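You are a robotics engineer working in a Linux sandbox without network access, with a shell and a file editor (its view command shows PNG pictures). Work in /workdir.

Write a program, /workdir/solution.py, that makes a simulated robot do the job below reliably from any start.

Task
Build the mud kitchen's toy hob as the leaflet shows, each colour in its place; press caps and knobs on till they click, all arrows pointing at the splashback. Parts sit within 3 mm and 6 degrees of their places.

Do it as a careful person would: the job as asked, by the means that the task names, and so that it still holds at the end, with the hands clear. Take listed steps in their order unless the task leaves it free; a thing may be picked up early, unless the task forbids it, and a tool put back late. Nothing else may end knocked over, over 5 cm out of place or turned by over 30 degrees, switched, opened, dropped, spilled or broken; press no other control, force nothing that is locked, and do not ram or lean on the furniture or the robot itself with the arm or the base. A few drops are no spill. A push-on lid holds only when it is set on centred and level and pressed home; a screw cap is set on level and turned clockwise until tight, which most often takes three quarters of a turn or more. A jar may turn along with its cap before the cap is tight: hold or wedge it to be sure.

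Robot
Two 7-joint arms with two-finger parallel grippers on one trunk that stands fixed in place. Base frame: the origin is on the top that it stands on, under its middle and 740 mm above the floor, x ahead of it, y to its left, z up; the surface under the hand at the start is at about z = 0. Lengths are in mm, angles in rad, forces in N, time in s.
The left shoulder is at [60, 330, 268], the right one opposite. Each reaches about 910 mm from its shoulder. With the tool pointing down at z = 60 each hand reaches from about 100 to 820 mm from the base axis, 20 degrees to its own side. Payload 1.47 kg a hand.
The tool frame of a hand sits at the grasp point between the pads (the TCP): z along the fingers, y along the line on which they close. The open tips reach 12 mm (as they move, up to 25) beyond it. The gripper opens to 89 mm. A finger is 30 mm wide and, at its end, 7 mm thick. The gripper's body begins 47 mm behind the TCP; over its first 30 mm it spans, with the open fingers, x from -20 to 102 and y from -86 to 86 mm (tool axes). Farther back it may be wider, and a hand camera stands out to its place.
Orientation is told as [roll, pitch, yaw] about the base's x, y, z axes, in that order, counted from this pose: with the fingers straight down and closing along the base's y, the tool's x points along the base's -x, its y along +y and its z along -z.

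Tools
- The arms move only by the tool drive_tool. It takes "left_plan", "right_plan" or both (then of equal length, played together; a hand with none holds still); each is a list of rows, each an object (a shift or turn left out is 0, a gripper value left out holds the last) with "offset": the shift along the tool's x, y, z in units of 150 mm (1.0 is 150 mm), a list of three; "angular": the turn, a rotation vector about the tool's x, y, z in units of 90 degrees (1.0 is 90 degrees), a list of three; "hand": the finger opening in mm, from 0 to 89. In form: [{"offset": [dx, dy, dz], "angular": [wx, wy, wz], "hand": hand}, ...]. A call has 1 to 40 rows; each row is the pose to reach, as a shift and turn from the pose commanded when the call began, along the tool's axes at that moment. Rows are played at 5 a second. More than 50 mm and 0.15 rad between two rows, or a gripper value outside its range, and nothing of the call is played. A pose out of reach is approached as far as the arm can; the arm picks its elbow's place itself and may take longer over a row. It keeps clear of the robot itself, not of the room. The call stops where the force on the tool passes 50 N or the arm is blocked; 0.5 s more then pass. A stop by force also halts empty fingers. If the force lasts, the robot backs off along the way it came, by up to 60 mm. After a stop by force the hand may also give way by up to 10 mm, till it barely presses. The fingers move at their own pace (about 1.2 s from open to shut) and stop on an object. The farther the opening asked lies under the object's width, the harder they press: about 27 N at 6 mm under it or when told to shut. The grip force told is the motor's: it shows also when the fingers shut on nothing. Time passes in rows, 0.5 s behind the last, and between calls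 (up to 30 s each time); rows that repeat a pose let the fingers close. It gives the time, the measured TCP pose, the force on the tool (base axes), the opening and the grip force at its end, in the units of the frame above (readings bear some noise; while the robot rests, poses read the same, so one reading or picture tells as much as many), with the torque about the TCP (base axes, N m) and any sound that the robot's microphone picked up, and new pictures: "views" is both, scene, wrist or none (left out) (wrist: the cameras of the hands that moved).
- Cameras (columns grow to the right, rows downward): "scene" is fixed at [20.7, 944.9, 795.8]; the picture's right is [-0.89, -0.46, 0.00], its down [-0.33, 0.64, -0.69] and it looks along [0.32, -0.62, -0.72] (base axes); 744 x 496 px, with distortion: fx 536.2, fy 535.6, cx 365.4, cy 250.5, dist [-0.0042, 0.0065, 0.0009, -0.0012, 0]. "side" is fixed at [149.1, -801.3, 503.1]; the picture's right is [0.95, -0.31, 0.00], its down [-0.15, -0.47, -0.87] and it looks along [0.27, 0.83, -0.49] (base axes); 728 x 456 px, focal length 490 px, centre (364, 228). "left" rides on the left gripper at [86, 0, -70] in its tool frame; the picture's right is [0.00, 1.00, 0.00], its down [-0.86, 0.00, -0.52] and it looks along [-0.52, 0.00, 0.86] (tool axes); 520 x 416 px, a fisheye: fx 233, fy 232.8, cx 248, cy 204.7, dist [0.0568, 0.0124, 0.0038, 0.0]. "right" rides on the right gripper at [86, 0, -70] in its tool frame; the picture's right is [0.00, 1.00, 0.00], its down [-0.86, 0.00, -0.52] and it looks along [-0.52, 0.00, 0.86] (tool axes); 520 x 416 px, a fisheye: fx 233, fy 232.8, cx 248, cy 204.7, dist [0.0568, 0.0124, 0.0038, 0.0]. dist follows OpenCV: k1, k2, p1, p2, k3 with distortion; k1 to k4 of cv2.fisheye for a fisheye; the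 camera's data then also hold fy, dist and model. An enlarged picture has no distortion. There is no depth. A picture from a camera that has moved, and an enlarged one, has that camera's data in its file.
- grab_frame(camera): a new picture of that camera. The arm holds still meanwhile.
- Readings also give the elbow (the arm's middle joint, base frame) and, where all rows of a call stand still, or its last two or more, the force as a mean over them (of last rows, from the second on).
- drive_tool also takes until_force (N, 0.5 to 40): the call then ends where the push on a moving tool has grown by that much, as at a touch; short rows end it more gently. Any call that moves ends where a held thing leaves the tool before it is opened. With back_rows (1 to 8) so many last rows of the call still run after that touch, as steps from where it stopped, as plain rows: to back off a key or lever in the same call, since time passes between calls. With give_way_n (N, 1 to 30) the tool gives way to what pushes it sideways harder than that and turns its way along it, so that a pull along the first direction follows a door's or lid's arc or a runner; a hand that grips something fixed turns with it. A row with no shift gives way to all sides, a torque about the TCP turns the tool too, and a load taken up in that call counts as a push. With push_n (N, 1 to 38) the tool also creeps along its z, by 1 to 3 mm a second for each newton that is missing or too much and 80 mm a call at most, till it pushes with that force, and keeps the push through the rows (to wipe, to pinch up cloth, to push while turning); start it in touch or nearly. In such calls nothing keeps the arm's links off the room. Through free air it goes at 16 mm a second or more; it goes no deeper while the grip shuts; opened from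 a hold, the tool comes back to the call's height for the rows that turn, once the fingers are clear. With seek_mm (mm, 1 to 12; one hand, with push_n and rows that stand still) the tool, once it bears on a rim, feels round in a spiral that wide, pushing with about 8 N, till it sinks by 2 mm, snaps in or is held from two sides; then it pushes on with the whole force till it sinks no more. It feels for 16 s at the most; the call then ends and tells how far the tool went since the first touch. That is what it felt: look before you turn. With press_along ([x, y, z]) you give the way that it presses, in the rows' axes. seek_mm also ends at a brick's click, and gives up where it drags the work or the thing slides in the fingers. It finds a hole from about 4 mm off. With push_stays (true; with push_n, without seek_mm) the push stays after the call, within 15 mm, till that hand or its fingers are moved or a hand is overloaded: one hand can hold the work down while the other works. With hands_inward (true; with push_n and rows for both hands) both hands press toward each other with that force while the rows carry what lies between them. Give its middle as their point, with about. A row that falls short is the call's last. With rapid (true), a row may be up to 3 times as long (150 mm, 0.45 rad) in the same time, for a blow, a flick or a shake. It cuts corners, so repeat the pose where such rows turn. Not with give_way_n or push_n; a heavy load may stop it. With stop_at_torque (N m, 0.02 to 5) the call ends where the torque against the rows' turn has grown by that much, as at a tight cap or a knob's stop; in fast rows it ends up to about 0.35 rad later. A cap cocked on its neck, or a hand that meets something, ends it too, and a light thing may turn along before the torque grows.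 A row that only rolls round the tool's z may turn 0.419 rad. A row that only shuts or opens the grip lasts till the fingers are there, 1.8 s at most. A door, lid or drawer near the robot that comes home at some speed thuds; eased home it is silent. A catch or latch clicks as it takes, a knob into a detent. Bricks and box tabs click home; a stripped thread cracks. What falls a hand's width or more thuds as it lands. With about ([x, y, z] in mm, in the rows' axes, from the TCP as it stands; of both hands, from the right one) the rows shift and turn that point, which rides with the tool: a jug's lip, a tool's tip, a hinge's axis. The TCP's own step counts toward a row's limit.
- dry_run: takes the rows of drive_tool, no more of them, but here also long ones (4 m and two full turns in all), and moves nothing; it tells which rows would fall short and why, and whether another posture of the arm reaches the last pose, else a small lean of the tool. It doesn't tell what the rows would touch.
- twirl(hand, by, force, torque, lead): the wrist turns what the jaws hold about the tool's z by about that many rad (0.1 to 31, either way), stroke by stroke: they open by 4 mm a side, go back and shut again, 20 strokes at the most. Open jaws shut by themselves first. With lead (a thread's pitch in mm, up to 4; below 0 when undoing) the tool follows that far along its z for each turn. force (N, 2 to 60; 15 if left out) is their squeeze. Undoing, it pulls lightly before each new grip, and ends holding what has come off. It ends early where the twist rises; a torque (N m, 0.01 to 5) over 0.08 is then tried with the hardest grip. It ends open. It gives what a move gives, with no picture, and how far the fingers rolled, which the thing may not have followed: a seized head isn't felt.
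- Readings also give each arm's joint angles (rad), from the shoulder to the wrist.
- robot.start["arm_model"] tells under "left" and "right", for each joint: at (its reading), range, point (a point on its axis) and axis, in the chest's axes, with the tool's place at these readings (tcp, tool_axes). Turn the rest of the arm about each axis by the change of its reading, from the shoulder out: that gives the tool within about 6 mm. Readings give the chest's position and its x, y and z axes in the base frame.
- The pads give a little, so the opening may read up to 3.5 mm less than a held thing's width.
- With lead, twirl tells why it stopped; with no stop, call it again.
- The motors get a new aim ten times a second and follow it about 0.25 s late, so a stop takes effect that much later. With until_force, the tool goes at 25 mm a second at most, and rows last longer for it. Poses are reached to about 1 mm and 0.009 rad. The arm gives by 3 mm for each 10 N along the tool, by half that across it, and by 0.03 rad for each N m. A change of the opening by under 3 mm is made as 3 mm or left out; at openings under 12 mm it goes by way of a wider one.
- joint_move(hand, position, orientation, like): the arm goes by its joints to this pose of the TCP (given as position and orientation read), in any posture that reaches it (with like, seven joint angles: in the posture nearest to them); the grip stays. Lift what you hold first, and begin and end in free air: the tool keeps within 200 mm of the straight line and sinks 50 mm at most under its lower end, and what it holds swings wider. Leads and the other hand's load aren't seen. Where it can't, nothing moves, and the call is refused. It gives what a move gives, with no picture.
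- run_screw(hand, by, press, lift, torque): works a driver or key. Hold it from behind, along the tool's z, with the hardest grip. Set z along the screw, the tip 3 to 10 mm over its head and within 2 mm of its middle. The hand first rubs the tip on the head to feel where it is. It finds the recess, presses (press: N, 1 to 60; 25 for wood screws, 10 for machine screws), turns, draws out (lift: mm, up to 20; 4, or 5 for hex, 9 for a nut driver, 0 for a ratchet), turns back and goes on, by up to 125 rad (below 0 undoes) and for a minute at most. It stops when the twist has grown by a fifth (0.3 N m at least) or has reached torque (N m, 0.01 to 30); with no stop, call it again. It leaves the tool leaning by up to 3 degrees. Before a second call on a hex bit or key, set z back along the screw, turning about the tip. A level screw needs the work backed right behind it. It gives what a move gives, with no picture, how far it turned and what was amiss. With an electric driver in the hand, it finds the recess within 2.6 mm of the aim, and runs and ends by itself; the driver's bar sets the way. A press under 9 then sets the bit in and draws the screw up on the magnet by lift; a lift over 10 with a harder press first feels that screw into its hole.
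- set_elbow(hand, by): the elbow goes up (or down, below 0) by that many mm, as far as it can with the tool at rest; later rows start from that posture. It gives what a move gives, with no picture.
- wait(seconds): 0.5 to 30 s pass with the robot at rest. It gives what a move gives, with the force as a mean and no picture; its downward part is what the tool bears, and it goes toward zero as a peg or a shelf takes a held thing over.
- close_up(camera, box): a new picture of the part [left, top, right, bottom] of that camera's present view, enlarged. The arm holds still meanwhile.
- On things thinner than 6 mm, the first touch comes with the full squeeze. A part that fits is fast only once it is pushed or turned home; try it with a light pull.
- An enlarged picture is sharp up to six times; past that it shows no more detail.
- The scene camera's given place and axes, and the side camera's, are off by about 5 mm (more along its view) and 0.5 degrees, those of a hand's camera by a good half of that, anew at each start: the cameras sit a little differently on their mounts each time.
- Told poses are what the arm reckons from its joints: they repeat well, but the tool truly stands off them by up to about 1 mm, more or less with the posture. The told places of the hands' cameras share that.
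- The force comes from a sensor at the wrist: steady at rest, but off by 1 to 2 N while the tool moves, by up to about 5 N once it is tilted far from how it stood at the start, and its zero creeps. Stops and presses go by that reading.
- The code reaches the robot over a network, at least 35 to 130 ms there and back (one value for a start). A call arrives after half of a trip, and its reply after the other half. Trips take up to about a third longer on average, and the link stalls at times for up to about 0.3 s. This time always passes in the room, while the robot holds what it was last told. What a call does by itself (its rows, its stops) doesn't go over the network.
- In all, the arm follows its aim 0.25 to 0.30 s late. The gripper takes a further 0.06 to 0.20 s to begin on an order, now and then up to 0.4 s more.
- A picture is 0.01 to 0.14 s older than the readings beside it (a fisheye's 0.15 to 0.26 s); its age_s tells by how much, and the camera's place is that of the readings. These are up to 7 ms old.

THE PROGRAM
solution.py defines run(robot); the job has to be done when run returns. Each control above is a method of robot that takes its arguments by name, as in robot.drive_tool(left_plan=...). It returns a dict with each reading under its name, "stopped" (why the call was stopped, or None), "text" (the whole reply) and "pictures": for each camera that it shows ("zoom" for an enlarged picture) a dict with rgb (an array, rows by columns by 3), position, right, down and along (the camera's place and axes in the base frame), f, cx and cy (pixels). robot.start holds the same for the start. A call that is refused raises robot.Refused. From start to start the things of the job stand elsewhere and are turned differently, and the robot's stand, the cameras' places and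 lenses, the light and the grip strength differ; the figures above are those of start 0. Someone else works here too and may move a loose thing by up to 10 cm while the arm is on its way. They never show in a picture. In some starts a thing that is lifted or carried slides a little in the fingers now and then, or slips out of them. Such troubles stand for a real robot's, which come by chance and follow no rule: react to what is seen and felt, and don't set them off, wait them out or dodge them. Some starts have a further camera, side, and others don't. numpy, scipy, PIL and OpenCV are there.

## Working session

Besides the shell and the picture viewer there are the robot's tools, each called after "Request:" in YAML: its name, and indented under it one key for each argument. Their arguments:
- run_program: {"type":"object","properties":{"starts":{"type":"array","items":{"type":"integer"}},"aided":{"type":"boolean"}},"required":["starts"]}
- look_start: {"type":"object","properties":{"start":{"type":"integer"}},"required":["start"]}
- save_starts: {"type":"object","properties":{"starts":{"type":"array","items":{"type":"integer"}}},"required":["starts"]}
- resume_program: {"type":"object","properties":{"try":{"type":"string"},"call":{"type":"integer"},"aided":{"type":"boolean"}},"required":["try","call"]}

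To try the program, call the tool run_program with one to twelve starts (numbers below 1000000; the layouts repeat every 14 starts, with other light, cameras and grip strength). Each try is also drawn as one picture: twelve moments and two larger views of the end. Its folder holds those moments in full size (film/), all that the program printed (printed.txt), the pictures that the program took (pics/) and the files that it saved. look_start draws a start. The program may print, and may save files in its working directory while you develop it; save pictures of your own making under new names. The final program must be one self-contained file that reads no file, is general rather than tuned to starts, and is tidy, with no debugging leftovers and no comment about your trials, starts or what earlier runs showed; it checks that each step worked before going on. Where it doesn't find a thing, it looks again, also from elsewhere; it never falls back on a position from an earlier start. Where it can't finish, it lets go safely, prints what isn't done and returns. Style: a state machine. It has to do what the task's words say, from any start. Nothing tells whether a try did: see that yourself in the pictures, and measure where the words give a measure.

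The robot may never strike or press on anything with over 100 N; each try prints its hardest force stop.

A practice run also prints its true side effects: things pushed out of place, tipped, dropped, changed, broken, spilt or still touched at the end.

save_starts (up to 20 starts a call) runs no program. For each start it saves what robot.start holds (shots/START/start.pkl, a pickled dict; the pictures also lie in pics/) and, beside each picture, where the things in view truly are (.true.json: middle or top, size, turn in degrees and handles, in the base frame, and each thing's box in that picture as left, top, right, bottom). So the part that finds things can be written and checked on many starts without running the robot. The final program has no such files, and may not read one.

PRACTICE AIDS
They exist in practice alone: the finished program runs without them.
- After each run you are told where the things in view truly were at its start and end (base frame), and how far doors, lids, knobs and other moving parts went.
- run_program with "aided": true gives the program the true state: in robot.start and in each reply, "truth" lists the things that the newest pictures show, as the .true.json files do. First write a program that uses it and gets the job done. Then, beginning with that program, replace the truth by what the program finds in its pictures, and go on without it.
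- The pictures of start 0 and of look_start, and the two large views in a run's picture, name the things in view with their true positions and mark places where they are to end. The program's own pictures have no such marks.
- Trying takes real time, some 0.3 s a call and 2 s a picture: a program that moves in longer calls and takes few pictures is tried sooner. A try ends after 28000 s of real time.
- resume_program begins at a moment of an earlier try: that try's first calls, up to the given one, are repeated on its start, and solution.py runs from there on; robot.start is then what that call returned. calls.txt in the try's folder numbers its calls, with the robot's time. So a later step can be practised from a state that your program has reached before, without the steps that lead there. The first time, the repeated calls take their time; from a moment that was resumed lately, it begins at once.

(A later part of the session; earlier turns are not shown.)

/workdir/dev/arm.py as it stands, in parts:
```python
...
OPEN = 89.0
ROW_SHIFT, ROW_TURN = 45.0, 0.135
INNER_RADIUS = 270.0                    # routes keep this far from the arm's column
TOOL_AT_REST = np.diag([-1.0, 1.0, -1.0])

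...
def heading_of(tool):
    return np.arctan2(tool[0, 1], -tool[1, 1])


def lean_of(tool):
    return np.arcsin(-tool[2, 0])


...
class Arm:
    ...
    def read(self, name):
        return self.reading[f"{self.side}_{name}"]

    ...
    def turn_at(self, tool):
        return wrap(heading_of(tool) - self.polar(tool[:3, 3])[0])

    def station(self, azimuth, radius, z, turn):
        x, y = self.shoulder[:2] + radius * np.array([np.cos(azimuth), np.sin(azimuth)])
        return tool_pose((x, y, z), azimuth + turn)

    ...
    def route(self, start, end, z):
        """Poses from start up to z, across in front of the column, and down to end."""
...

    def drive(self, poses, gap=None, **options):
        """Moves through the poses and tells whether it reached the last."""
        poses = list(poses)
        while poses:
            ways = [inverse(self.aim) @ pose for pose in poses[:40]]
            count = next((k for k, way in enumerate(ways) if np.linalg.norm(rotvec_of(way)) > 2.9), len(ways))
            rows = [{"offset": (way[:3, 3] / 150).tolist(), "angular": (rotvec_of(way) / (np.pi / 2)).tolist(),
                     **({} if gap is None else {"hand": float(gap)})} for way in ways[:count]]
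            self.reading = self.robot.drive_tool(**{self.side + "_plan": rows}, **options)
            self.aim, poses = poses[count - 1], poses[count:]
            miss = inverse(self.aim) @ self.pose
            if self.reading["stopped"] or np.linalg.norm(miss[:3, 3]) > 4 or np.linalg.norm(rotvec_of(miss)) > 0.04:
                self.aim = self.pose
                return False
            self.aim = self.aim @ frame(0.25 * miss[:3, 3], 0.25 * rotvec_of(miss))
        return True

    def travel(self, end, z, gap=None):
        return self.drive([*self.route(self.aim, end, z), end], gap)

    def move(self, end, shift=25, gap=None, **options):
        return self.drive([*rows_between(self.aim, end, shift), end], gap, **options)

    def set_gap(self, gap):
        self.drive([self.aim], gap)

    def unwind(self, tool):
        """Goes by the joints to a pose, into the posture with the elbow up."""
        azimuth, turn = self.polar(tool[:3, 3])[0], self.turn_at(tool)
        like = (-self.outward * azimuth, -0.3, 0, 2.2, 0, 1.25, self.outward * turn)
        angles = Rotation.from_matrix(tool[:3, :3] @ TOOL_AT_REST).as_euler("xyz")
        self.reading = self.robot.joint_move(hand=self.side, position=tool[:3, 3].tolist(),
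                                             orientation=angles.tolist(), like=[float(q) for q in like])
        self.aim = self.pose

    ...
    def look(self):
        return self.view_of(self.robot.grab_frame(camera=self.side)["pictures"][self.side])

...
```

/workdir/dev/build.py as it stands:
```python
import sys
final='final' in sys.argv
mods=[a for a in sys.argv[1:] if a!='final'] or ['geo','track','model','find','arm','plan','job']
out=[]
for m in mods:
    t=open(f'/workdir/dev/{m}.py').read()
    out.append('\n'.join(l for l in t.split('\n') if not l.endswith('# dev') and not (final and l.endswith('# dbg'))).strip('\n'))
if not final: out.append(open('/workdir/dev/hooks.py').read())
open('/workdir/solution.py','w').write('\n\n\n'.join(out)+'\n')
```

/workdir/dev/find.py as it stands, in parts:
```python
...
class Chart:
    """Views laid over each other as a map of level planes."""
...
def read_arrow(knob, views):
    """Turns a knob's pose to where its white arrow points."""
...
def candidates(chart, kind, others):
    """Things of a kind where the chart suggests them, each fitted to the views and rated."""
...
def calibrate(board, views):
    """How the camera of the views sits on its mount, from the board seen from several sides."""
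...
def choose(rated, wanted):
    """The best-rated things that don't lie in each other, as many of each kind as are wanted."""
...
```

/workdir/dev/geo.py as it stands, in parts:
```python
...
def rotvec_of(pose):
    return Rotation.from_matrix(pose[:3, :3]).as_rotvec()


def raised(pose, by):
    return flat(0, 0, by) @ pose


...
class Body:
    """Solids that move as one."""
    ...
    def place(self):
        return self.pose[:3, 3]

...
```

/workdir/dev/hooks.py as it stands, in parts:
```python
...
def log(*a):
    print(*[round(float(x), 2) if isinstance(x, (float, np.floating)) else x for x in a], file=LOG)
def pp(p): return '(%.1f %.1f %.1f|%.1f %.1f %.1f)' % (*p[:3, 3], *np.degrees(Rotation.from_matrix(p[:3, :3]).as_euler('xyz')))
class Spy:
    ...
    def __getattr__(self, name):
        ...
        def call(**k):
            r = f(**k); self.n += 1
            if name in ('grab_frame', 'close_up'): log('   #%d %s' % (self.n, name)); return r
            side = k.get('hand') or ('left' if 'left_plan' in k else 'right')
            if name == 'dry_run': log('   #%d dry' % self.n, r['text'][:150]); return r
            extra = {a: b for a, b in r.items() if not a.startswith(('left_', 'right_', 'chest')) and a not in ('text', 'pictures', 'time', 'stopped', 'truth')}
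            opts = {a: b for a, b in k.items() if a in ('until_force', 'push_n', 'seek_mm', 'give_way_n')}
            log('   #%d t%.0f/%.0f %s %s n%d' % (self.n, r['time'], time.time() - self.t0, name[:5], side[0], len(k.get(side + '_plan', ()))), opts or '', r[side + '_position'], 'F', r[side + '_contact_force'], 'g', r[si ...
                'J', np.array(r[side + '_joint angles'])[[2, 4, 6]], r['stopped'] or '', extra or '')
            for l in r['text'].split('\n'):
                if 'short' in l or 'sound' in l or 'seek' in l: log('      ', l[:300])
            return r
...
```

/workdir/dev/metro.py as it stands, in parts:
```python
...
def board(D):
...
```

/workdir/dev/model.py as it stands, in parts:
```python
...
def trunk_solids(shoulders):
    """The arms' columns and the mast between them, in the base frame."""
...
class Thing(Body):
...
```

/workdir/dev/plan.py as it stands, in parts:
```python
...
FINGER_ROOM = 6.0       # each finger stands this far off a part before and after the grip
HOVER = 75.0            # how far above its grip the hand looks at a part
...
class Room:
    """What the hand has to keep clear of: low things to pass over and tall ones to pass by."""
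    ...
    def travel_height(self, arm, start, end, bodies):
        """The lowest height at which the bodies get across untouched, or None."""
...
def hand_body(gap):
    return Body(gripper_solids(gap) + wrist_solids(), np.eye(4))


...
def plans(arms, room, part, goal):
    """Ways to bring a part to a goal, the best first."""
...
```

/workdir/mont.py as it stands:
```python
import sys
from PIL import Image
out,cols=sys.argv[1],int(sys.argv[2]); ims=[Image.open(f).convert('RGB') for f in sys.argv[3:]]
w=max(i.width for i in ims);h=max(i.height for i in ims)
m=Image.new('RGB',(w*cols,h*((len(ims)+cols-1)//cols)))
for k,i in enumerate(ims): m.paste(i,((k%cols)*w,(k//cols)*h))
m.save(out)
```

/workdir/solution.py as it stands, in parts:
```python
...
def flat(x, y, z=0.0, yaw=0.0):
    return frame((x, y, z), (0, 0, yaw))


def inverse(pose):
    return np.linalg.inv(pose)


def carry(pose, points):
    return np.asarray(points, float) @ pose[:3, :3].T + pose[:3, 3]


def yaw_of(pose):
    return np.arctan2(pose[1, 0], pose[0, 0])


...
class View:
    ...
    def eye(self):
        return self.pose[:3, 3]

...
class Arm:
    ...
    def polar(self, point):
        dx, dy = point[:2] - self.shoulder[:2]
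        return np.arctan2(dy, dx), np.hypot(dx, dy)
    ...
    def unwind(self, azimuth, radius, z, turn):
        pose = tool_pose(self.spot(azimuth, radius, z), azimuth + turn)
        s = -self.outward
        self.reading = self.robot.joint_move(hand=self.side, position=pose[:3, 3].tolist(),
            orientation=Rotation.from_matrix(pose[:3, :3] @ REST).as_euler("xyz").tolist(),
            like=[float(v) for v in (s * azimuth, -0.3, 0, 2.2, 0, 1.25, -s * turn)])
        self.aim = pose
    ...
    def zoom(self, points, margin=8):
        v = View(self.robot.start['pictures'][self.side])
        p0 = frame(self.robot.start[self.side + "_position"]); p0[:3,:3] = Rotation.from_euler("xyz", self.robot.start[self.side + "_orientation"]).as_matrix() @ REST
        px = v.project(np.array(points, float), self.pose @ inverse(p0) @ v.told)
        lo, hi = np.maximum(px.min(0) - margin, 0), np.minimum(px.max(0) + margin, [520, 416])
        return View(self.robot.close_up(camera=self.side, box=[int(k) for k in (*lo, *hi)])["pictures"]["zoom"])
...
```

```bash
cd /workdir/dev; cat > job.py <<'E'
from plan import *  # dev
# ---------------------------------------------------------------- the job

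SURVEY_AZIMUTHS = np.radians([100, 68, 35, 0, -32, -62])
SURVEY_RADIUS, SURVEY_HEIGHT = 400.0, 280.0


class Job:
    def __init__(self, robot):
        self.arms = [Arm(robot, side) for side in ("left", "right")]
        self.trunk = Body(trunk_solids([arm.shoulder for arm in self.arms]), np.eye(4))
        self.board = self.leaflet = self.arm = None
        self.loose, self.done = [], []
        self.steps = list(LEAFLET_STEPS)

    def run(self):
        state = self.start
        while state:
            log('==', state.__name__)  # dbg
            state = state()

    def parking(self, arm):
        return arm.station(arm.outward * SURVEY_AZIMUTHS[0], SURVEY_RADIUS, SURVEY_HEIGHT, arm.outward * np.pi / 2)

    def use(self, arm):
        if self.arm not in (None, arm):
            self.arm.travel(self.parking(self.arm), SURVEY_HEIGHT)
        self.arm = arm

    def mounted(self):
        return [Thing(step.kind, self.board.pose @ step.pose) for step in self.done]

    def others(self, *but):
        return [body for body in (self.board, self.leaflet, self.trunk, *self.loose, *self.mounted()) if body not in but]

    def room(self, *but):
        tall = [self.leaflet, self.trunk]
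        return Room(self.others(*tall, *but), tall)

    def start(self):
        for arm in self.arms:
            arm.move(raised(arm.aim, max(300 - arm.aim[2, 3], 0)), ROW_SHIFT, OPEN)
            arm.unwind(self.parking(arm))
        return self.survey

    def survey(self):
        views = {}
        for arm in self.arms:
            self.use(arm)
            views[arm] = []
            for azimuth in SURVEY_AZIMUTHS:
                arm.travel(arm.station(arm.outward * azimuth, SURVEY_RADIUS, SURVEY_HEIGHT, arm.outward * np.pi / 2), SURVEY_HEIGHT, OPEN)
                views[arm].append(arm.look())
        everything = sum(views.values(), [])
        self.board = max(candidates(Chart(everything, (50, -700), (800, 700), 4), BOARD, []), key=lambda c: c[0])[2]
        log('board', pp(self.board.pose))  # dbg
        for arm in self.arms[::-1]:
            self.use(arm)
            azimuth, radius = arm.polar(self.board.place)
            close = []
            for turn, out, aside, z in ((135, 0, 0, 190), (45, -70, 50, 150), (-45, 0, -70, 190), (-135, -70, -50, 150)):
                distance = np.clip(radius + out, 280, 620)
                arm.travel(arm.station(azimuth + aside / distance, distance, z, np.radians(turn) * arm.outward), z)
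                close.append(arm.look())
            arm.mount = calibrate(self.board, close)
            log('mount', arm.side, pp(arm.mount), pp(self.board.pose))  # dbg
            for view in views[arm]:
                view.pose = view.told @ arm.mount
        y = self.board.place[1]
        chart = Chart(everything, (-20, y - 620), (800, y + 620), 2)
        self.leaflet = max(candidates(chart, LEAFLET, [self.board]), key=lambda c: c[0])[2]
        rated = [entry for kind in PARTS for entry in candidates(chart, kind, [self.board, self.trunk])]
        self.loose = choose(rated, [step.kind for step in self.steps])
        for t in self.loose: log(t.kind.name, pp(t.pose), t.q)  # dbg
        pickle.dump([(t.kind.name, t.pose) for t in (self.board, self.leaflet, *self.loose)], open('found.pkl', 'wb'))  # dbg
        return self.choose_part

    def goal(self):
        return self.board.pose @ self.steps[0].pose

    def choose_part(self):
        if not self.steps:
            return None
        kind, goal = self.steps[0].kind, self.goal()
        rank = sum((self.board.pose @ step.pose)[1, 3] < goal[1, 3] for step in self.steps if step.kind is kind)
        self.part = sorted((thing for thing in self.loose if thing.kind is kind), key=lambda thing: thing.place[1])[rank]
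        log('#####', kind.name, pp(self.part.pose))  # dbg
        return self.approach

    def approach(self):
        part, kind, room = self.part, self.part.kind, self.room(self.part)
        for plan in plans(self.arms, room, part, self.goal())[:30]:
            take, give = part.pose @ plan.grip, raised(self.goal() @ plan.spin @ plan.grip, kind.entry - kind.seat + 10)
            self.height = room.travel_height(plan.arm, take, give, [hand_body(kind.width), Body(kind.solids, inverse(plan.grip))])
            if self.height:
                break
        else:
            return None
        self.plan, arm = plan, plan.arm
        log('plan', arm.side, 'lean', np.degrees(lean_of(take)), 'turns', np.degrees(arm.turn_at(take)), np.degrees(arm.turn_at(give)), plan.cost, self.height)  # dbg
        self.use(arm)
        gap = kind.width + 2 * FINGER_ROOM
        hover = raised(take, HOVER)
        z = self.room().travel_height(arm, arm.aim, hover, [hand_body(OPEN)]) or 300
        if not arm.travel(hover, z, max(gap, 60)):
            return None
        views = [arm.look()]
        before = part.pose
        if kind is KNOB:
            views.append(arm.zoom(views[0], part.corners))
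            read_arrow(part, views[1:])
        rating = fit(part, views, self.others(part), (20, 20, 0, 0, 0, 0.3 * (len(kind.spins) < 3)), (8, 4, 2, 1))
        log('look', rating, pp(part.pose), pp(inverse(before) @ part.pose))  # dbg
        if rating < BORNE_OUT:
            return None
        if abs(yaw_of(inverse(before) @ part.pose)) > 0.3:
            return self.approach
        return self.grasp

    def grasp(self):
        arm, part, kind = self.arm, self.part, self.part.kind
        take = part.pose @ self.plan.grip
        arm.move(raised(take, 35), gap=kind.width + 2 * FINGER_ROOM)
        if not arm.move(take, 5, until_force=10):
            return None
        arm.set_gap(max(kind.width - 10, 0))
        self.held = inverse(arm.pose) @ part.pose
        self.loose.remove(part)
        return self.bring

    def bring(self):
        arm, part, kind = self.arm, self.part, self.part.kind
        above = raised(self.goal() @ self.plan.spin @ inverse(self.held), kind.entry - kind.seat + 10)
        arm.move(raised(arm.aim, 15), 5)
        if not arm.travel(above, self.height):
            return None
        return self.line_up

    def line_up(self):
        arm, part, kind = self.arm, self.part, self.part.kind
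        part.pose = arm.pose @ self.held
        views = [arm.look()]
        if part.extent < 50:
            views.append(arm.zoom(views[0], np.vstack([part.corners, carry(self.goal(), [(0, 0, 0)])])))
        axes = flat(*part.place, heading_of(arm.pose))
        before = part.pose
        rating = fit(part, views, self.others(), (3, 1, 1.5, 0.005, 0.03, 0.1 if kind is KNOB else 0.005), (5, 2.5, 1.2, 0.8), axes)
        log('in hand', rating, pp(inverse(axes) @ part.pose @ inverse(before) @ axes))  # dbg
        self.held = inverse(arm.pose) @ part.pose
        seen = Thing(BOARD, self.board.pose)
        rating = fit(seen, views, [part, *self.others(self.board)], (10, 10, 1.5, 0.004, 0.004, 0.05), (5, 2.5, 1.2, 0.8))
        log('board', rating, pp(seen.pose))  # dbg
        goal = seen.pose @ self.steps[0].pose
        self.target = flat(*goal[:3, 3], yaw_of(goal))
        self.board.pose = flat(*seen.place[:2], 0, yaw_of(seen.pose))
        return self.seat

    def foot(self):
        return (self.arm.pose @ self.held)[2, 3] - self.target[2, 3] + self.part.kind.seat

    def seat(self):
        arm, part, kind = self.arm, self.part, self.part.kind
        home = self.target @ self.plan.spin @ inverse(self.held)
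        arm.move(raised(home, kind.entry - kind.seat + 3), 5)
        log('above', pp(inverse(self.target @ self.plan.spin) @ arm.pose @ self.held))  # dbg
        arm.move(raised(home, -10), 2.5, until_force=8)
        log('touch', self.foot(), pp(inverse(self.target @ self.plan.spin) @ arm.pose @ self.held))  # dbg
        if kind.clicks:
            for _ in range(3):
                arm.move(raised(arm.aim, -4), 1, until_force=30)
                log('press', self.foot(), arm.reading['text'][-400:])  # dbg
                if arm.reading['stopped'] or arm.read('contact_force')[2] > 30: break
            arm.drive([raised(arm.pose, 0.5)])
        return self.release

    def release(self):
        arm, part, kind = self.arm, self.part, self.part.kind
        part.pose = arm.pose @ self.held
        arm.set_gap(kind.width + 2 * FINGER_ROOM)
        arm.move(raised(arm.aim, 25), 12)
        arm.move(raised(arm.aim, 40), gap=max(kind.width + 2 * FINGER_ROOM, 60))
        views = [arm.look()]
        views.append(arm.zoom(views[0], part.corners))
        seen = Thing(BOARD, self.board.pose)
        fit(seen, views, [part, *self.others(self.board)], (10, 10, 1.5, 0.004, 0.004, 0.05), (5, 2.5, 1.2, 0.8))
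        rating = fit(part, views, self.others(), (2, 2, 3, 0.02, 0.02, 0.1 * (len(kind.spins) < 3)), (5, 2.5, 1.2, 0.8))
        log('check', rating, pp(inverse(seen.pose @ self.steps[0].pose) @ part.pose))  # dbg
        self.done.append(self.steps.pop(0))
        return self.choose_part


def run(robot):
    Job(robot).run()
E
cd ..; python3 dev/build.py; python3 -c "import ast;ast.parse(open('solution.py').read())"
```

```text
(no output)
```

Request:
run_program:
  starts: [0]

```text
start 0: the program ran to its end; ended at 224 s after 116 calls; force stops 0; side effects: none; picture: runs/010_start0/film.png
truly, at the start (base frame, mm): toy hob board middle [398.0, 143.0, 33.0], turned -89.0 degrees; red burner ring middle [515.0, -74.0, 7.0], turned -99.0 degrees; blue burner ring middle [587.0, 360.0, 7.0], turned 123.0 degrees; yellow burner ring middle [316.0, 686.0, 7.0], turned 176.0 degrees; green burner ring middle [258.0, -141.0, 7.0], turned 122.0 degrees; black pan support middle [450.0, 485.0, 24.0], turned -91.0 degrees; black pan support middle [403.0, -193.0, 24.0], turned -91.0 degrees; white knob panel middle [391.0, 583.0, 6.0], turned 1.0 degrees; red knob collar middle [195.0, -345.0, 4.0], turned -157.0 degrees; blue knob collar middle [92.0, 432.0, 4.0], turned 141.0 degrees; yellow knob collar middle [225.0, 445.0, 4.0], turned 143.0 degrees; green knob collar middle [123.0, -59.0, 4.0], turned 145.0 degrees; teal splashback middle [454.0, -337.0, 41.0], turned 17.0 degrees; black burner cap middle [208.0, 237.0, 7.0], turned -101.0 degrees; black burner cap middle [209.0, 42.0, 7.0], turned -87.0 degrees; black burner cap middle [310.0, -57.0, 7.0], turned -96.0 degrees
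truly, at the end (base frame, mm): toy hob board middle [398.0, 143.0, 33.0], turned -89.0 degrees; red burner ring middle [365.0, 221.0, 41.0], turned -55.0 degrees; blue burner ring middle [457.0, 223.0, 41.0], turned 107.0 degrees; yellow burner ring middle [460.0, 67.0, 41.0], turned 88.0 degrees; green burner ring middle [368.0, 65.0, 41.0], turned 126.0 degrees; black pan support middle [450.0, 485.0, 24.0], turned -91.0 degrees; black pan support middle [403.0, -193.0, 24.0], turned -91.0 degrees; white knob panel middle [391.0, 583.0, 6.0], turned 1.0 degrees; red knob collar middle [195.0, -345.0, 4.0], turned -157.0 degrees; blue knob collar middle [92.0, 432.0, 4.0], turned 141.0 degrees; yellow knob collar middle [225.0, 445.0, 4.0], turned 143.0 degrees; green knob collar middle [123.0, -59.0, 4.0], turned 145.0 degrees; teal splashback middle [454.0, -337.0, 41.0], turned 17.0 degrees; black burner cap middle [208.0, 237.0, 7.0], turned -101.0 degrees; black burner cap middle [209.0, 42.0, 7.0], turned -87.0 degrees; black burner cap middle [310.0, -57.0, 7.0], turned -96.0 degrees
```

```bash
cd /workdir; grep -v "grab_frame\|close_up" runs/010_start0/log.txt | sed -n '1,8p;24,200p' | cut -c1-220 | grep -v "^==" | tail -n 110
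```

```text
   #39 t80/59 drive r n21  [113.3, -595.6, 280.9] F [0.0, -0.2, 0.0] g 88.7 0.0 J [ 2.42 -0.88  2.13]  {"right joints allow a turn about the tool's z of": [1.047, -4.014]}
   #40 t83/60 drive r n10  [-9.9, -724.4, 280.4] F [-0.3, -0.1, 0.1] g 88.7 0.0 J [ 2.23 -1.15  2.55]  {"right joints allow a turn about the tool's z of": [0.524, -5.76]}
   #41 t88/63 drive l n23  [397.7, 142.3, 189.2] F [0.0, -0.2, -0.1] g 88.7 0.1 J [1.05 0.48 1.96]  {"left joints allow a turn about the tool's z of": [5.411, -1.396]}
   #43 t92/66 drive l n16  [357.3, 223.1, 149.3] F [-0.1, 0.3, -0.1] g 88.7 0.1 J [0.59 0.35 0.51]  {"left joints allow a turn about the tool's z of": [4.712, -2.967]}
   #45 t97/69 drive l n21  [358.4, 85.3, 189.8] F [0.0, 0.2, -0.3] g 88.7 0.2 J [ 0.49  0.14 -0.9 ]  {"left joints allow a turn about the tool's z of": [2.269, -4.538]}
   #47 t101/72 drive l n17  [309.1, 135.1, 150.0] F [-0.1, 0.1, 0.0] g 88.7 0.0 J [ 0.22  0.12 -2.45]  {"left joints allow a turn about the tool's z of": [1.571, -6.283]}
mount left (1.9 1.4 4.4|-0.1 -0.0 -0.0) (398.4 143.8 0.0|0.0 0.0 1.4)
knob panel (391.8 583.9 0.0|0.0 0.0 0.5) 0.93
red ring (515.7 -74.0 0.0|0.0 0.0 -2.9) 0.95
yellow ring (318.6 686.9 0.0|0.0 0.0 -1.1) 0.93
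green collar (123.5 -59.0 0.0|0.0 0.0 -2.0) 0.93
pan support (450.8 485.1 0.0|0.0 0.0 88.9) 0.96
green ring (258.7 -140.8 0.0|0.0 0.0 -11.1) 0.95
red collar (194.6 -345.2 0.0|0.0 0.0 -0.9) 0.93
pan support (403.2 -193.0 0.0|0.0 0.0 89.1) 0.98
cap (209.9 42.3 0.0|0.0 0.0 1.1) 0.94
knob (211.3 -63.3 0.0|0.0 0.0 -117.0) 0.93
cap (208.9 236.8 0.0|0.0 0.0 11.3) 0.91
yellow collar (225.8 445.5 0.0|0.0 0.0 10.5) 0.85
knob (146.4 -183.3 0.0|0.0 0.0 -57.1) 0.85
cap (310.2 -56.6 0.0|0.0 0.0 2.2) 0.94
splashback (454.0 -336.9 6.0|0.0 0.0 17.2) 0.85
blue ring (588.0 360.4 0.0|0.0 0.0 -12.3) 0.8
knob (319.5 464.6 0.0|0.0 0.0 146.1) 0.83
blue collar (92.9 432.6 0.0|0.0 0.0 8.4) 0.73
cap (341.6 383.1 0.0|0.0 0.0 3.7) 0.75
knob (267.8 355.3 0.0|0.0 0.0 -92.2) 0.72
##### red ring (515.7 -74.0 0.0|0.0 0.0 -2.9)
plan left lean -0.0 turns -21.36 1.03 0.65 105.58
   #49 t115/88 drive l n20  [515.2, -74.0, 99.1] F [0.1, 0.0, -0.2] g 69.9 0.1 J [ 0.26 -0.18 -0.26]  {"left joints allow a turn about the tool's z of": [3.142, -3.84]}
look 0.94 (515.8 -73.2 0.0|0.0 0.0 -2.9) (0.1 0.9 0.0|0.0 0.0 -0.0)
   #51 t116/89 drive l n3  [516.0, -73.1, 59.3] F [0.3, 0.0, -0.4] g 69.9 0.1 J [ 0.24 -0.19 -0.26]  {"left joints allow a turn about the tool's z of": [3.142, -3.84]}
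   #52 t118/90 drive l n8 {'until_force': 10} [515.7, -73.1, 24.2] F [0.0, 0.2, 0.0] g 69.9 0.1 J [ 0.23 -0.21 -0.25]  {"left joints allow a turn about the tool's z of": [3.142, -3.84]}
   #53 t120/91 drive l n1  [515.8, -73.1, 24.4] F [-0.1, 0.2, 0.4] g 57.7 23.8 J [ 0.23 -0.21 -0.24]  {"left joints allow a turn about the tool's z of": [3.142, -3.84]}
   #54 t121/93 drive l n5  [515.7, -73.0, 39.8] F [0.0, -0.1, -0.2] g 57.7 23.1 J [ 0.24 -0.2  -0.25]  {"left joints allow a turn about the tool's z of": [3.142, -3.84]}
   #55 t125/96 drive l n15  [366.0, 221.3, 91.4] F [0.0, 0.0, -0.3] g 57.7 23.8 J [ 0.12  0.04 -0.01]  {"left joints allow a turn about the tool's z of": [3.142, -3.84]}
in hand 0.92 (1.6 0.8 0.8|0.1 0.1 0.1)
board 0.95 (398.4 143.4 0.1|-0.1 -0.1 1.3)
   #58 t126/99 drive l n3  [364.0, 220.5, 84.1] F [0.1, 0.0, -0.3] g 57.7 23.0 J [ 0.12  0.05 -0.02]  {"left joints allow a turn about the tool's z of": [3.142, -3.84]}
above (0.1 -0.3 26.5|-0.1 -0.1 0.0)
   #59 t130/101 drive l n16 {'until_force': 8} [364.7, 220.9, 58.5] F [-0.2, 0.0, 0.4] g 57.7 23.9 J [ 0.13  0.04 -0.01] stopped in row 12 (left hand): the force on the tool changed by as much as was asked; the commanded
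touch 34.9 (0.9 -0.4 0.9|-0.1 -0.1 0.0)
   #60 t131/102 drive l n1  [364.7, 220.9, 58.4] F [0.0, -0.1, -0.2] g 69.6 0.0 J [ 0.13  0.04 -0.01]  {"left joints allow a turn about the tool's z of": [3.142, -3.142]}
   #61 t132/103 drive l n4  [364.2, 221.1, 83.3] F [0.3, -0.2, -0.3] g 69.6 0.0 J [ 0.12  0.05 -0.02]  {"left joints allow a turn about the tool's z of": [3.142, -3.84]}
   #62 t133/104 drive l n3  [364.4, 221.0, 123.8] F [0.2, 0.0, -0.4] g 69.6 0.1 J [ 0.12  0.06 -0.03]  {"left joints allow a turn about the tool's z of": [3.84, -3.84]}
check 0.87 (0.8 0.0 0.9|0.2 0.2 39.9)
##### blue ring (588.0 360.4 0.0|0.0 0.0 -12.3)
plan left lean -0.0 turns -5.56 -3.61 0.6 98.3
   #65 t137/108 drive l n11  [588.9, 359.6, 100.4] F [0.0, -0.1, -0.4] g 59.7 0.2 J [-0.06  0.03 -0.12]  {"left joints allow a turn about the tool's z of": [3.665, -3.84]}
look 0.93 (587.6 360.7 0.0|0.0 0.0 -12.3) (-0.5 0.1 0.0|0.0 0.0 0.0)
   #67 t139/110 drive l n3  [587.5, 359.7, 60.6] F [0.0, 0.0, -0.1] g 59.7 0.0 J [-0.06  0.04 -0.13]  {"left joints allow a turn about the tool's z of": [3.665, -3.84]}
   #68 t141/111 drive l n8 {'until_force': 10} [587.5, 360.1, 25.5] F [0.1, -0.2, 0.2] g 59.7 0.1 J [-0.05  0.04 -0.13]  {"left joints allow a turn about the tool's z of": [3.665, -3.84]}
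   #69 t142/112 drive l n1  [587.5, 360.1, 25.6] F [0.1, -0.3, 0.3] g 47.6 24.5 J [-0.05  0.04 -0.13]  {"left joints allow a turn about the tool's z of": [3.665, -3.84]}
   #70 t144/113 drive l n4  [587.8, 360.3, 40.4] F [0.0, -0.1, -0.2] g 47.6 23.8 J [-0.06  0.04 -0.13]  {"left joints allow a turn about the tool's z of": [3.665, -3.84]}
   #71 t147/116 drive l n12  [457.0, 221.7, 92.5] F [0.1, 0.0, -0.1] g 47.6 24.0 J [ 0.09 -0.01 -0.06]  {"left joints allow a turn about the tool's z of": [2.967, -3.142]}
in hand 0.97 (0.4 0.3 0.8|0.0 0.2 -0.0)
board 0.96 (398.5 143.8 0.2|-0.0 0.0 1.4)
   #74 t148/118 drive l n3  [456.9, 222.7, 85.2] F [0.0, 0.1, -0.2] g 47.6 24.3 J [ 0.09  0.   -0.07]  {"left joints allow a turn about the tool's z of": [2.967, -3.142]}
above (0.0 -0.0 26.3|-0.2 0.2 -0.1)
   #75 t152/121 drive l n16 {'until_force': 8} [457.6, 222.6, 59.1] F [-0.1, 0.2, 0.0] g 47.6 24.6 J [ 0.08 -0.02 -0.05] stopped in row 14 (left hand): the force on the tool changed by as much as was asked; the commanded
touch 34.2 (0.8 0.4 0.2|0.1 -0.1 -0.1)
   #76 t153/122 drive l n1  [457.6, 222.5, 59.2] F [-0.2, 0.0, -0.1] g 59.7 0.1 J [ 0.08 -0.02 -0.05]  {"left joints allow a turn about the tool's z of": [2.967, -3.142]}
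   #77 t154/123 drive l n4  [456.5, 222.8, 84.1] F [0.0, 0.0, -0.3] g 59.7 0.1 J [ 0.09 -0.01 -0.06]  {"left joints allow a turn about the tool's z of": [2.967, -3.142]}
   #78 t156/123 drive l n3  [457.0, 222.8, 124.5] F [-0.1, 0.0, -0.2] g 59.7 0.1 J [ 0.09  0.01 -0.07]  {"left joints allow a turn about the tool's z of": [2.967, -3.142]}
check 0.92 (0.6 0.1 0.7|0.1 0.5 -30.1)
##### yellow ring (318.6 686.9 0.0|0.0 0.0 -1.1)
plan left lean -0.0 turns 4.79 4.61 0.59 96.88
   #81 t161/128 drive l n16  [317.3, 687.5, 100.2] F [0.0, 0.0, 0.2] g 69.6 0.0 J [-0.48  0.08  0.02]  {"left joints allow a turn about the tool's z of": [3.142, -3.665]}
look 0.93 (317.3 686.1 0.0|0.0 0.0 -1.1) (-1.3 -0.8 0.0|0.0 0.0 0.0)
   #83 t162/129 drive l n3  [316.6, 685.8, 60.1] F [-0.1, 0.1, 0.2] g 69.6 0.1 J [-0.46  0.17 -0.04]  {"left joints allow a turn about the tool's z of": [3.142, -3.665]}
   #84 t165/130 drive l n9 {'until_force': 10} [316.6, 686.5, 24.7] F [0.1, 0.2, 0.0] g 69.6 0.1 J [-0.41  0.25 -0.1 ]  {"left joints allow a turn about the tool's z of": [3.84, -3.665]}
   #85 t166/131 drive l n1  [316.7, 686.5, 24.9] F [0.4, 0.2, 0.4] g 58.0 24.8 J [-0.41  0.25 -0.1 ]  {"left joints allow a turn about the tool's z of": [3.84, -3.665]}
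   #86 t168/133 drive l n4  [316.2, 686.2, 39.9] F [0.0, 0.0, -0.3] g 58.0 24.3 J [-0.44  0.21 -0.07]  {"left joints allow a turn about the tool's z of": [3.142, -3.665]}
   #87 t173/137 drive l n22  [460.5, 67.1, 90.0] F [-0.1, 0.2, -0.4] g 58.0 24.8 J [ 0.24 -0.08  0.14]  {"left joints allow a turn about the tool's z of": [3.84, -2.967]}
in hand 0.75 (-0.2 1.6 0.5|0.1 0.3 -0.0)
board 0.98 (398.3 144.1 -0.1|0.1 0.2 1.4)
   #90 t174/139 drive l n3  [459.8, 66.7, 82.8] F [0.1, -0.1, -0.5] g 58.0 24.8 J [ 0.24 -0.09  0.15]  {"left joints allow a turn about the tool's z of": [3.84, -2.967]}
above (-0.1 -1.2 24.9|-0.2 0.3 -0.0)
   #91 t177/142 drive l n16 {'until_force': 8} [460.6, 66.1, 59.0] F [-0.2, -0.1, 0.7] g 58.0 24.3 J [ 0.23 -0.11  0.16] stopped in row 12 (left hand): the force on the tool changed by as much as was asked; the commanded
touch 35.13 (0.5 -0.5 1.1|-0.3 0.2 -0.0)
   #92 t178/143 drive l n1  [460.5, 66.1, 58.9] F [-0.1, -0.2, 0.3] g 69.9 0.1 J [ 0.23 -0.11  0.16]  {"left joints allow a turn about the tool's z of": [3.84, -3.665]}
   #93 t180/143 drive l n4  [460.5, 66.2, 83.9] F [0.1, 0.2, -0.1] g 69.9 0.0 J [ 0.24 -0.08  0.15]  {"left joints allow a turn about the tool's z of": [3.84, -2.967]}
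   #94 t181/144 drive l n3  [460.8, 66.6, 124.4] F [0.1, 0.0, -0.1] g 69.9 0.0 J [ 0.25 -0.05  0.12]  {"left joints allow a turn about the tool's z of": [3.84, -2.967]}
check 0.9 (-0.0 -0.7 1.0|-0.4 0.2 -90.0)
##### green ring (258.7 -140.8 0.0|0.0 0.0 -11.1)
plan left lean -0.0 turns 26.02 1.98 0.62 107.0
   #97 t185/149 drive l n12  [258.5, -140.3, 99.9] F [0.0, 0.1, 0.0] g 60.0 0.1 J [ 0.46 -0.21  0.6 ]  {"left joints allow a turn about the tool's z of": [4.189, -2.618]}
look 0.93 (258.6 -139.9 0.0|0.0 0.0 -11.1) (-0.2 0.8 0.0|0.0 0.0 0.0)
   #99 t187/150 drive l n3  [258.3, -140.0, 60.7] F [0.2, -0.1, 0.2] g 60.0 0.0 J [ 0.43 -0.26  0.64]  {"left joints allow a turn about the tool's z of": [4.189, -2.618]}
   #100 t189/151 drive l n8 {'until_force': 10} [258.4, -139.9, 25.5] F [-0.1, 0.0, 0.1] g 60.0 0.0 J [ 0.39 -0.31  0.67]  {"left joints allow a turn about the tool's z of": [4.189, -3.142]}
   #101 t191/153 drive l n1  [258.4, -139.9, 25.6] F [0.0, 0.0, 0.2] g 46.4 26.3 J [ 0.39 -0.31  0.67]  {"left joints allow a turn about the tool's z of": [4.189, -3.142]}
   #102 t192/154 drive l n5  [258.4, -140.3, 40.8] F [0.0, 0.0, -0.3] g 46.4 26.3 J [ 0.41 -0.29  0.66]  {"left joints allow a turn about the tool's z of": [4.189, -3.142]}
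   #103 t196/158 drive l n13  [368.7, 65.9, 91.8] F [0.3, -0.1, -0.2] g 46.4 26.4 J [ 0.31 -0.01  0.04]  {"left joints allow a turn about the tool's z of": [2.967, -2.967]}
in hand 0.92 (0.6 1.1 0.8|0.0 0.3 0.0)
board 0.89 (398.4 143.8 -0.1|-0.0 -0.1 1.4)
   #106 t197/161 drive l n3  [367.5, 65.4, 84.3] F [0.3, 0.0, -0.1] g 46.4 26.1 J [ 0.31 -0.02  0.05]  {"left joints allow a turn about the tool's z of": [2.967, -2.967]}
above (-0.4 0.5 25.7|-0.1 0.2 0.1)
   #107 t201/166 drive l n16 {'until_force': 8} [368.6, 64.6, 59.6] F [0.0, 0.0, 0.6] g 46.4 26.3 J [ 0.3  -0.06  0.08] stopped in row 13 (left hand): the force on the tool changed by as much as was asked; the commanded 
touch 34.98 (0.8 -0.1 1.0|-0.1 0.2 0.1)
   #108 t202/167 drive l n1  [368.2, 65.4, 59.5] F [0.4, 0.0, -0.1] g 59.7 0.1 J [ 0.3  -0.06  0.08]  {"left joints allow a turn about the tool's z of": [3.142, -2.967]}
   #109 t203/168 drive l n4  [367.7, 65.1, 84.6] F [0.2, 0.1, -0.1] g 59.7 0.1 J [ 0.31 -0.02  0.05]  {"left joints allow a turn about the tool's z of": [2.967, -2.967]}
   #110 t204/168 drive l n3  [367.5, 65.6, 125.0] F [0.2, -0.2, -0.1] g 59.7 0.0 J [0.31 0.03 0.02]  {"left joints allow a turn about the tool's z of": [2.967, -2.967]}
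check 0.9 (0.2 0.3 1.2|-0.5 0.4 -9.9)
##### cap (208.9 236.8 0.0|0.0 0.0 11.3)
plan right lean -0.0 turns -64.0 0.36 0.97 108.37
   #113 t213/175 drive l n30  [195.2, 563.5, 279.2] F [0.0, -0.3, 0.0] g 59.7 0.0 J [-0.2  -0.13  1.28]  {"left joints allow a turn about the tool's z of": [5.76, -3.142]}
   #114 t216/177 drive l n12  [-9.2, 724.7, 278.7] F [0.2, -0.2, -0.2] g 59.7 0.0 J [-0.5  -0.15  1.7 ]  {"left joints allow a turn about the tool's z of": [5.585, -1.396]}
   #115 t222/180 drive r n24  [283.7, -143.3, 139.8] F [-0.5, 0.4, 0.6] g 60.0 0.1 J [ 2.03 -0.99  2.04]  {"right joints allow a turn about the tool's z of": [1.745, -5.236]}
   #116 t224/181 drive r n12  [209.3, 229.5, 104.6] F [0.5, 0.1, 0.3] g 60.0 0.1 J [ 1.36 -1.09  1.73]  {'right hand out of reach, approached as far as the arm can': 'row 9 (row 9: the arm would meet the other arm; short
       right hand out of reach, approached as far as the arm can: row 9 (row 9: the arm would meet the other arm; short by 8.0 mm and 0.0 rad)
```

```bash
cd /workdir/dev; python3 - <<'E'
h=open('hooks.py').read()
h=h.replace("if not a.startswith(('left_', 'right_', 'chest'))","if not a.startswith(('left', 'right', 'chest'))")
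h=h.replace("if name in ('grab_frame', 'close_up'): log('   #%d %s' % (self.n, name)); return r","if name in ('grab_frame', 'close_up'): return r")
h=h.replace("r['stopped'] or ''","(r['stopped'] or '')[:75]")
h+='''
FITS = []
_fit = fit
def fit(body, views, others, sigmas, reaches, axes=None):
    before = body.pose
    rating = _fit(body, views, others, sigmas, reaches, axes)
    if sys._getframe(1).f_code.co_name != 'candidates':
        name = lambda b: getattr(getattr(b, 'kind', None), 'name', None)
        FITS.append(dict(who=sys._getframe(1).f_code.co_name, kind=name(body), before=before, pose=body.pose, rating=rating, sigmas=sigmas, axes=axes, reaches=reaches,
                         views=[(v.number, v.pose, v.hand[0].pose, v.gap) for v in views], others=[(name(b), b.pose) for b in others if name(b)]))
        pickle.dump(FITS, open('fits.pkl', 'wb'))
    return rating
_view_of = Arm.view_of
def view_of(self, picture):
    v = _view_of(self, picture); self.robot.pics = v.number = getattr(self.robot, '__dict__').get('pics', 0) + 1; v.gap = self.read('finger_gap')
    return v
Arm.view_of = view_of
'''
open('hooks.py','w').write(h)
E
ls ../runs/010_start0/pics | grep png | tr '\n' ' '; cd ..; python3 mont.py /tmp/a.png 4 $(ls runs/010_start0/pics/*.png | tail -n 10 | head -n 8)
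```

```text
000_left.png 000_right.png 000_scene.png 000_side.png 008_left.png 010_left.png 013_left.png 015_left.png 018_left.png 020_left.png 024_right.png 026_right.png 029_right.png 031_right.png 034_right.png 036_right.png 039_right.png 041_right.png 044_right.png 046_right.png 054_left.png 056_left.png 059_left.png 061_left.png 064_left.png 071_left.png 072_zoom.png 079_left.png 080_zoom.png 083_left.png 090_left.png 091_zoom.png 098_left.png 099_zoom.png 101_left.png 108_left.png 109_zoom.png 116_left.png 117_zoom.png 120_left.png 127_left.png 128_zoom.png 134_left.png 135_zoom.png 
```

View /tmp/a.png

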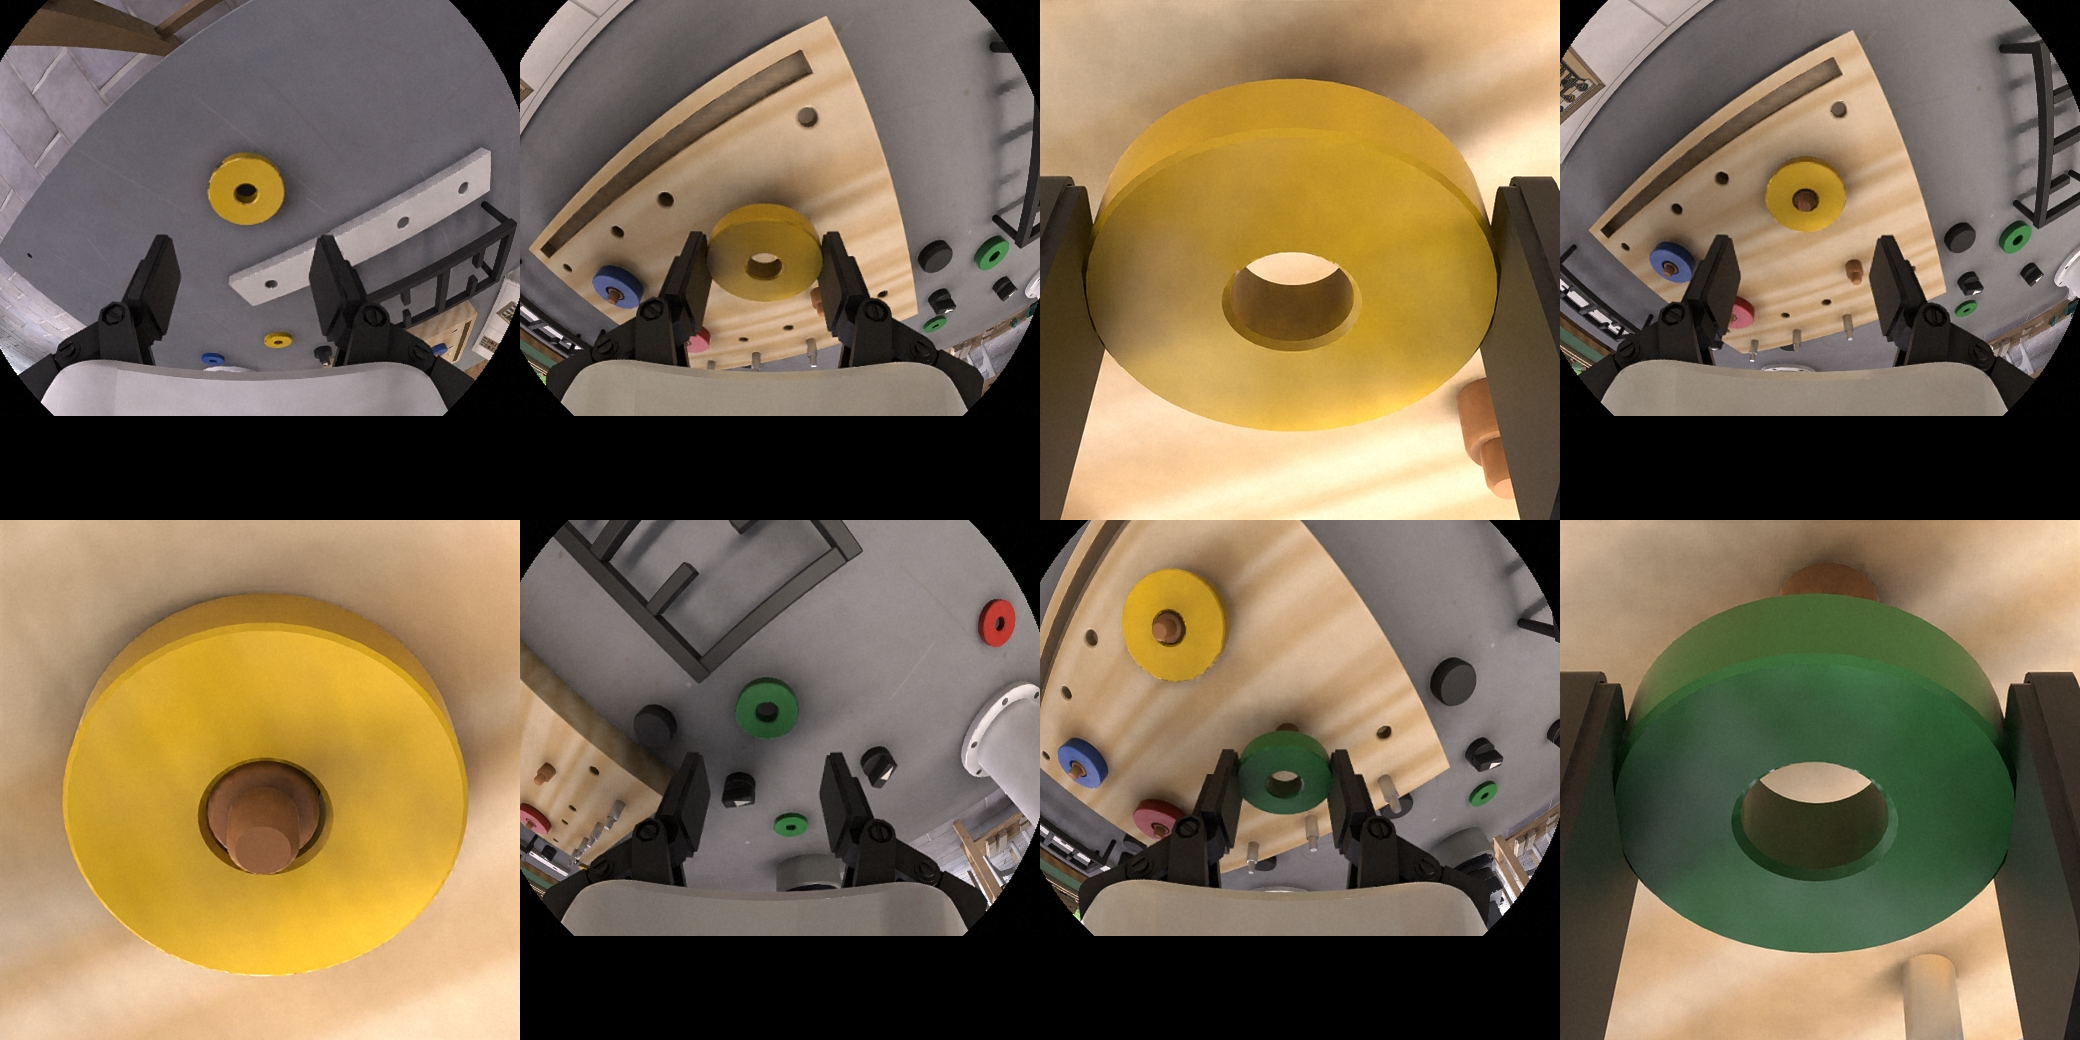

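```bash
cd /workdir/dev; python3 - <<'E'
a=open('arm.py').read()
a=a.replace('''            rows = [{"offset": (way[:3, 3] / 150).tolist(), "angular": (rotvec_of(way) / (np.pi / 2)).tolist(),
                     **({} if gap is None else {"hand": float(gap)})} for way in ways[:count]]
            self.reading = self.robot.drive_tool(**{self.side + "_plan": rows}, **options)
''','''            self.reading = self.robot.drive_tool(**self.plan(poses[:count], gap), **options)
''')
a=a.replace('''    def drive(self, poses''','''    def plan(self, poses, gap=None):
        ways = [inverse(self.aim) @ pose for pose in poses]
        return {self.side + "_plan": [
            {"offset": (way[:3, 3] / 150).tolist(), "angular": (rotvec_of(way) / (np.pi / 2)).tolist(),
             **({} if gap is None else {"hand": float(gap)})} for way in ways]}

    def reaches(self, *legs):
        """Whether the arm could follow these lists of poses, one after the other."""
        rows = 40 // len(legs)
        poses = [pose for leg in legs for pose in leg[::-int(np.ceil(len(leg) / rows))][::-1]]
        return "fall short" not in self.robot.dry_run(**self.plan(poses))["text"]

    def drive(self, poses''')
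old=a[a.index('    def unwind('):a.index('    def view_of(')]
a=a.replace(old,'''    def unwind(self, azimuth, turn):
        """Goes by the joints to a high station, into the posture with the elbow up."""
        tool = self.station(azimuth, STATION_RADIUS, STATION_HEIGHT, turn)
        like = (-self.outward * azimuth, -0.3, 0, 2.2, 0, 1.25, self.outward * turn)
        angles = Rotation.from_matrix(tool[:3, :3] @ TOOL_AT_REST).as_euler("xyz")
        self.reading = self.robot.joint_move(hand=self.side, position=tool[:3, 3].tolist(),
                                             orientation=angles.tolist(), like=[float(q) for q in like])
        self.aim = self.pose

    def swing(self, azimuth, turn):
        """Draws the hand up and in, and swings round to a high station."""
        start, radius = self.polar(self.aim[:3, 3])
        if self.aim[2, 3] < STATION_HEIGHT - 20 or abs(radius - STATION_RADIUS) > 60:
            self.travel(self.station(start, STATION_RADIUS, STATION_HEIGHT, self.turn_at(self.aim)), STATION_HEIGHT)
        for stop in np.linspace(start, azimuth, int(abs(azimuth - start) / 1.7) + 2)[1:]:
            self.unwind(stop, turn)

''')
a=a.replace("TOOL_AT_REST = np","STATION_RADIUS, STATION_HEIGHT = 400.0, 280.0\nTOOL_AT_REST = np")
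open('arm.py','w').write(a)
j=open('job.py').read()
j=j.replace("SURVEY_RADIUS, SURVEY_HEIGHT = 400.0, 280.0\n","")
old=j[j.index('    def parking('):j.index('    def mounted(')]
j=j.replace(old,'''    def use(self, arm, azimuth, turn):
        """Parks the other arm, and brings this one round if it was parked or its elbow has strayed."""
        if self.arm not in (None, arm):
            self.arm.swing(self.arm.outward * SURVEY_AZIMUTHS[0], self.arm.outward * np.pi / 2)
        if self.arm is not arm or abs(arm.read("joint angles")[2]) > 0.6:
            arm.swing(azimuth, turn)
        self.arm = arm

''')
j=j.replace("arm.unwind(self.parking(arm))","arm.unwind(arm.outward * SURVEY_AZIMUTHS[0], arm.outward * np.pi / 2)")
j=j.replace('''            self.use(arm)
            views[arm] = []
            for azimuth in SURVEY_AZIMUTHS:
                arm.travel(arm.station(arm.outward * azimuth, SURVEY_RADIUS, SURVEY_HEIGHT, arm.outward * np.pi / 2), SURVEY_HEIGHT, OPEN)
''','''            self.use(arm, arm.outward * SURVEY_AZIMUTHS[0], arm.outward * np.pi / 2)
            views[arm] = []
            for azimuth in SURVEY_AZIMUTHS:
                arm.swing(arm.outward * azimuth, arm.outward * np.pi / 2)
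''')
j=j.replace('''            self.use(arm)
            azimuth, radius = arm.polar(self.board.place)
''','''            azimuth, radius = arm.polar(self.board.place)
            self.use(arm, azimuth, arm.outward * np.pi / 2)
''')
old=j[j.index("            if self.height:\n"):j.index("        if not arm.travel(hover, z")]
j=j.replace(old,'''            if not self.height:
                continue
            arm, hover = plan.arm, raised(take, HOVER)
            self.use(arm, arm.polar(take[:3, 3])[0], arm.turn_at(take))
            z = self.room().travel_height(arm, arm.aim, hover, [hand_body(OPEN)]) or 300
            if arm.reaches([*arm.route(arm.aim, hover, z), take], [*arm.route(take, give, self.height), raised(give, kind.seat - kind.entry - 10)]):
                break
        else:
            return None
        self.plan = plan
        log('plan', arm.side, 'lean', np.degrees(lean_of(take)), 'turns', np.degrees(arm.turn_at(take)), np.degrees(arm.turn_at(give)), plan.cost, self.height)  # dbg
        gap = kind.width + 2 * FINGER_ROOM
''')
j=j.replace("arm.reading['text'][-400:]","arm.reading['text'][-150:].replace(chr(10),' ')")
open('job.py','w').write(j)
E
cd ..; python3 dev/build.py; cat > lg.sh <<'E'
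#!/bin/bash
# usage: lg.sh run start from-pattern to-pattern
sed -n "/$3/,/$4/p" /workdir/runs/$1_start$2/log.txt | grep -v "^==" | cut -c1-${5:-200}
E
chmod +x lg.sh
```

```text
(no output)
```

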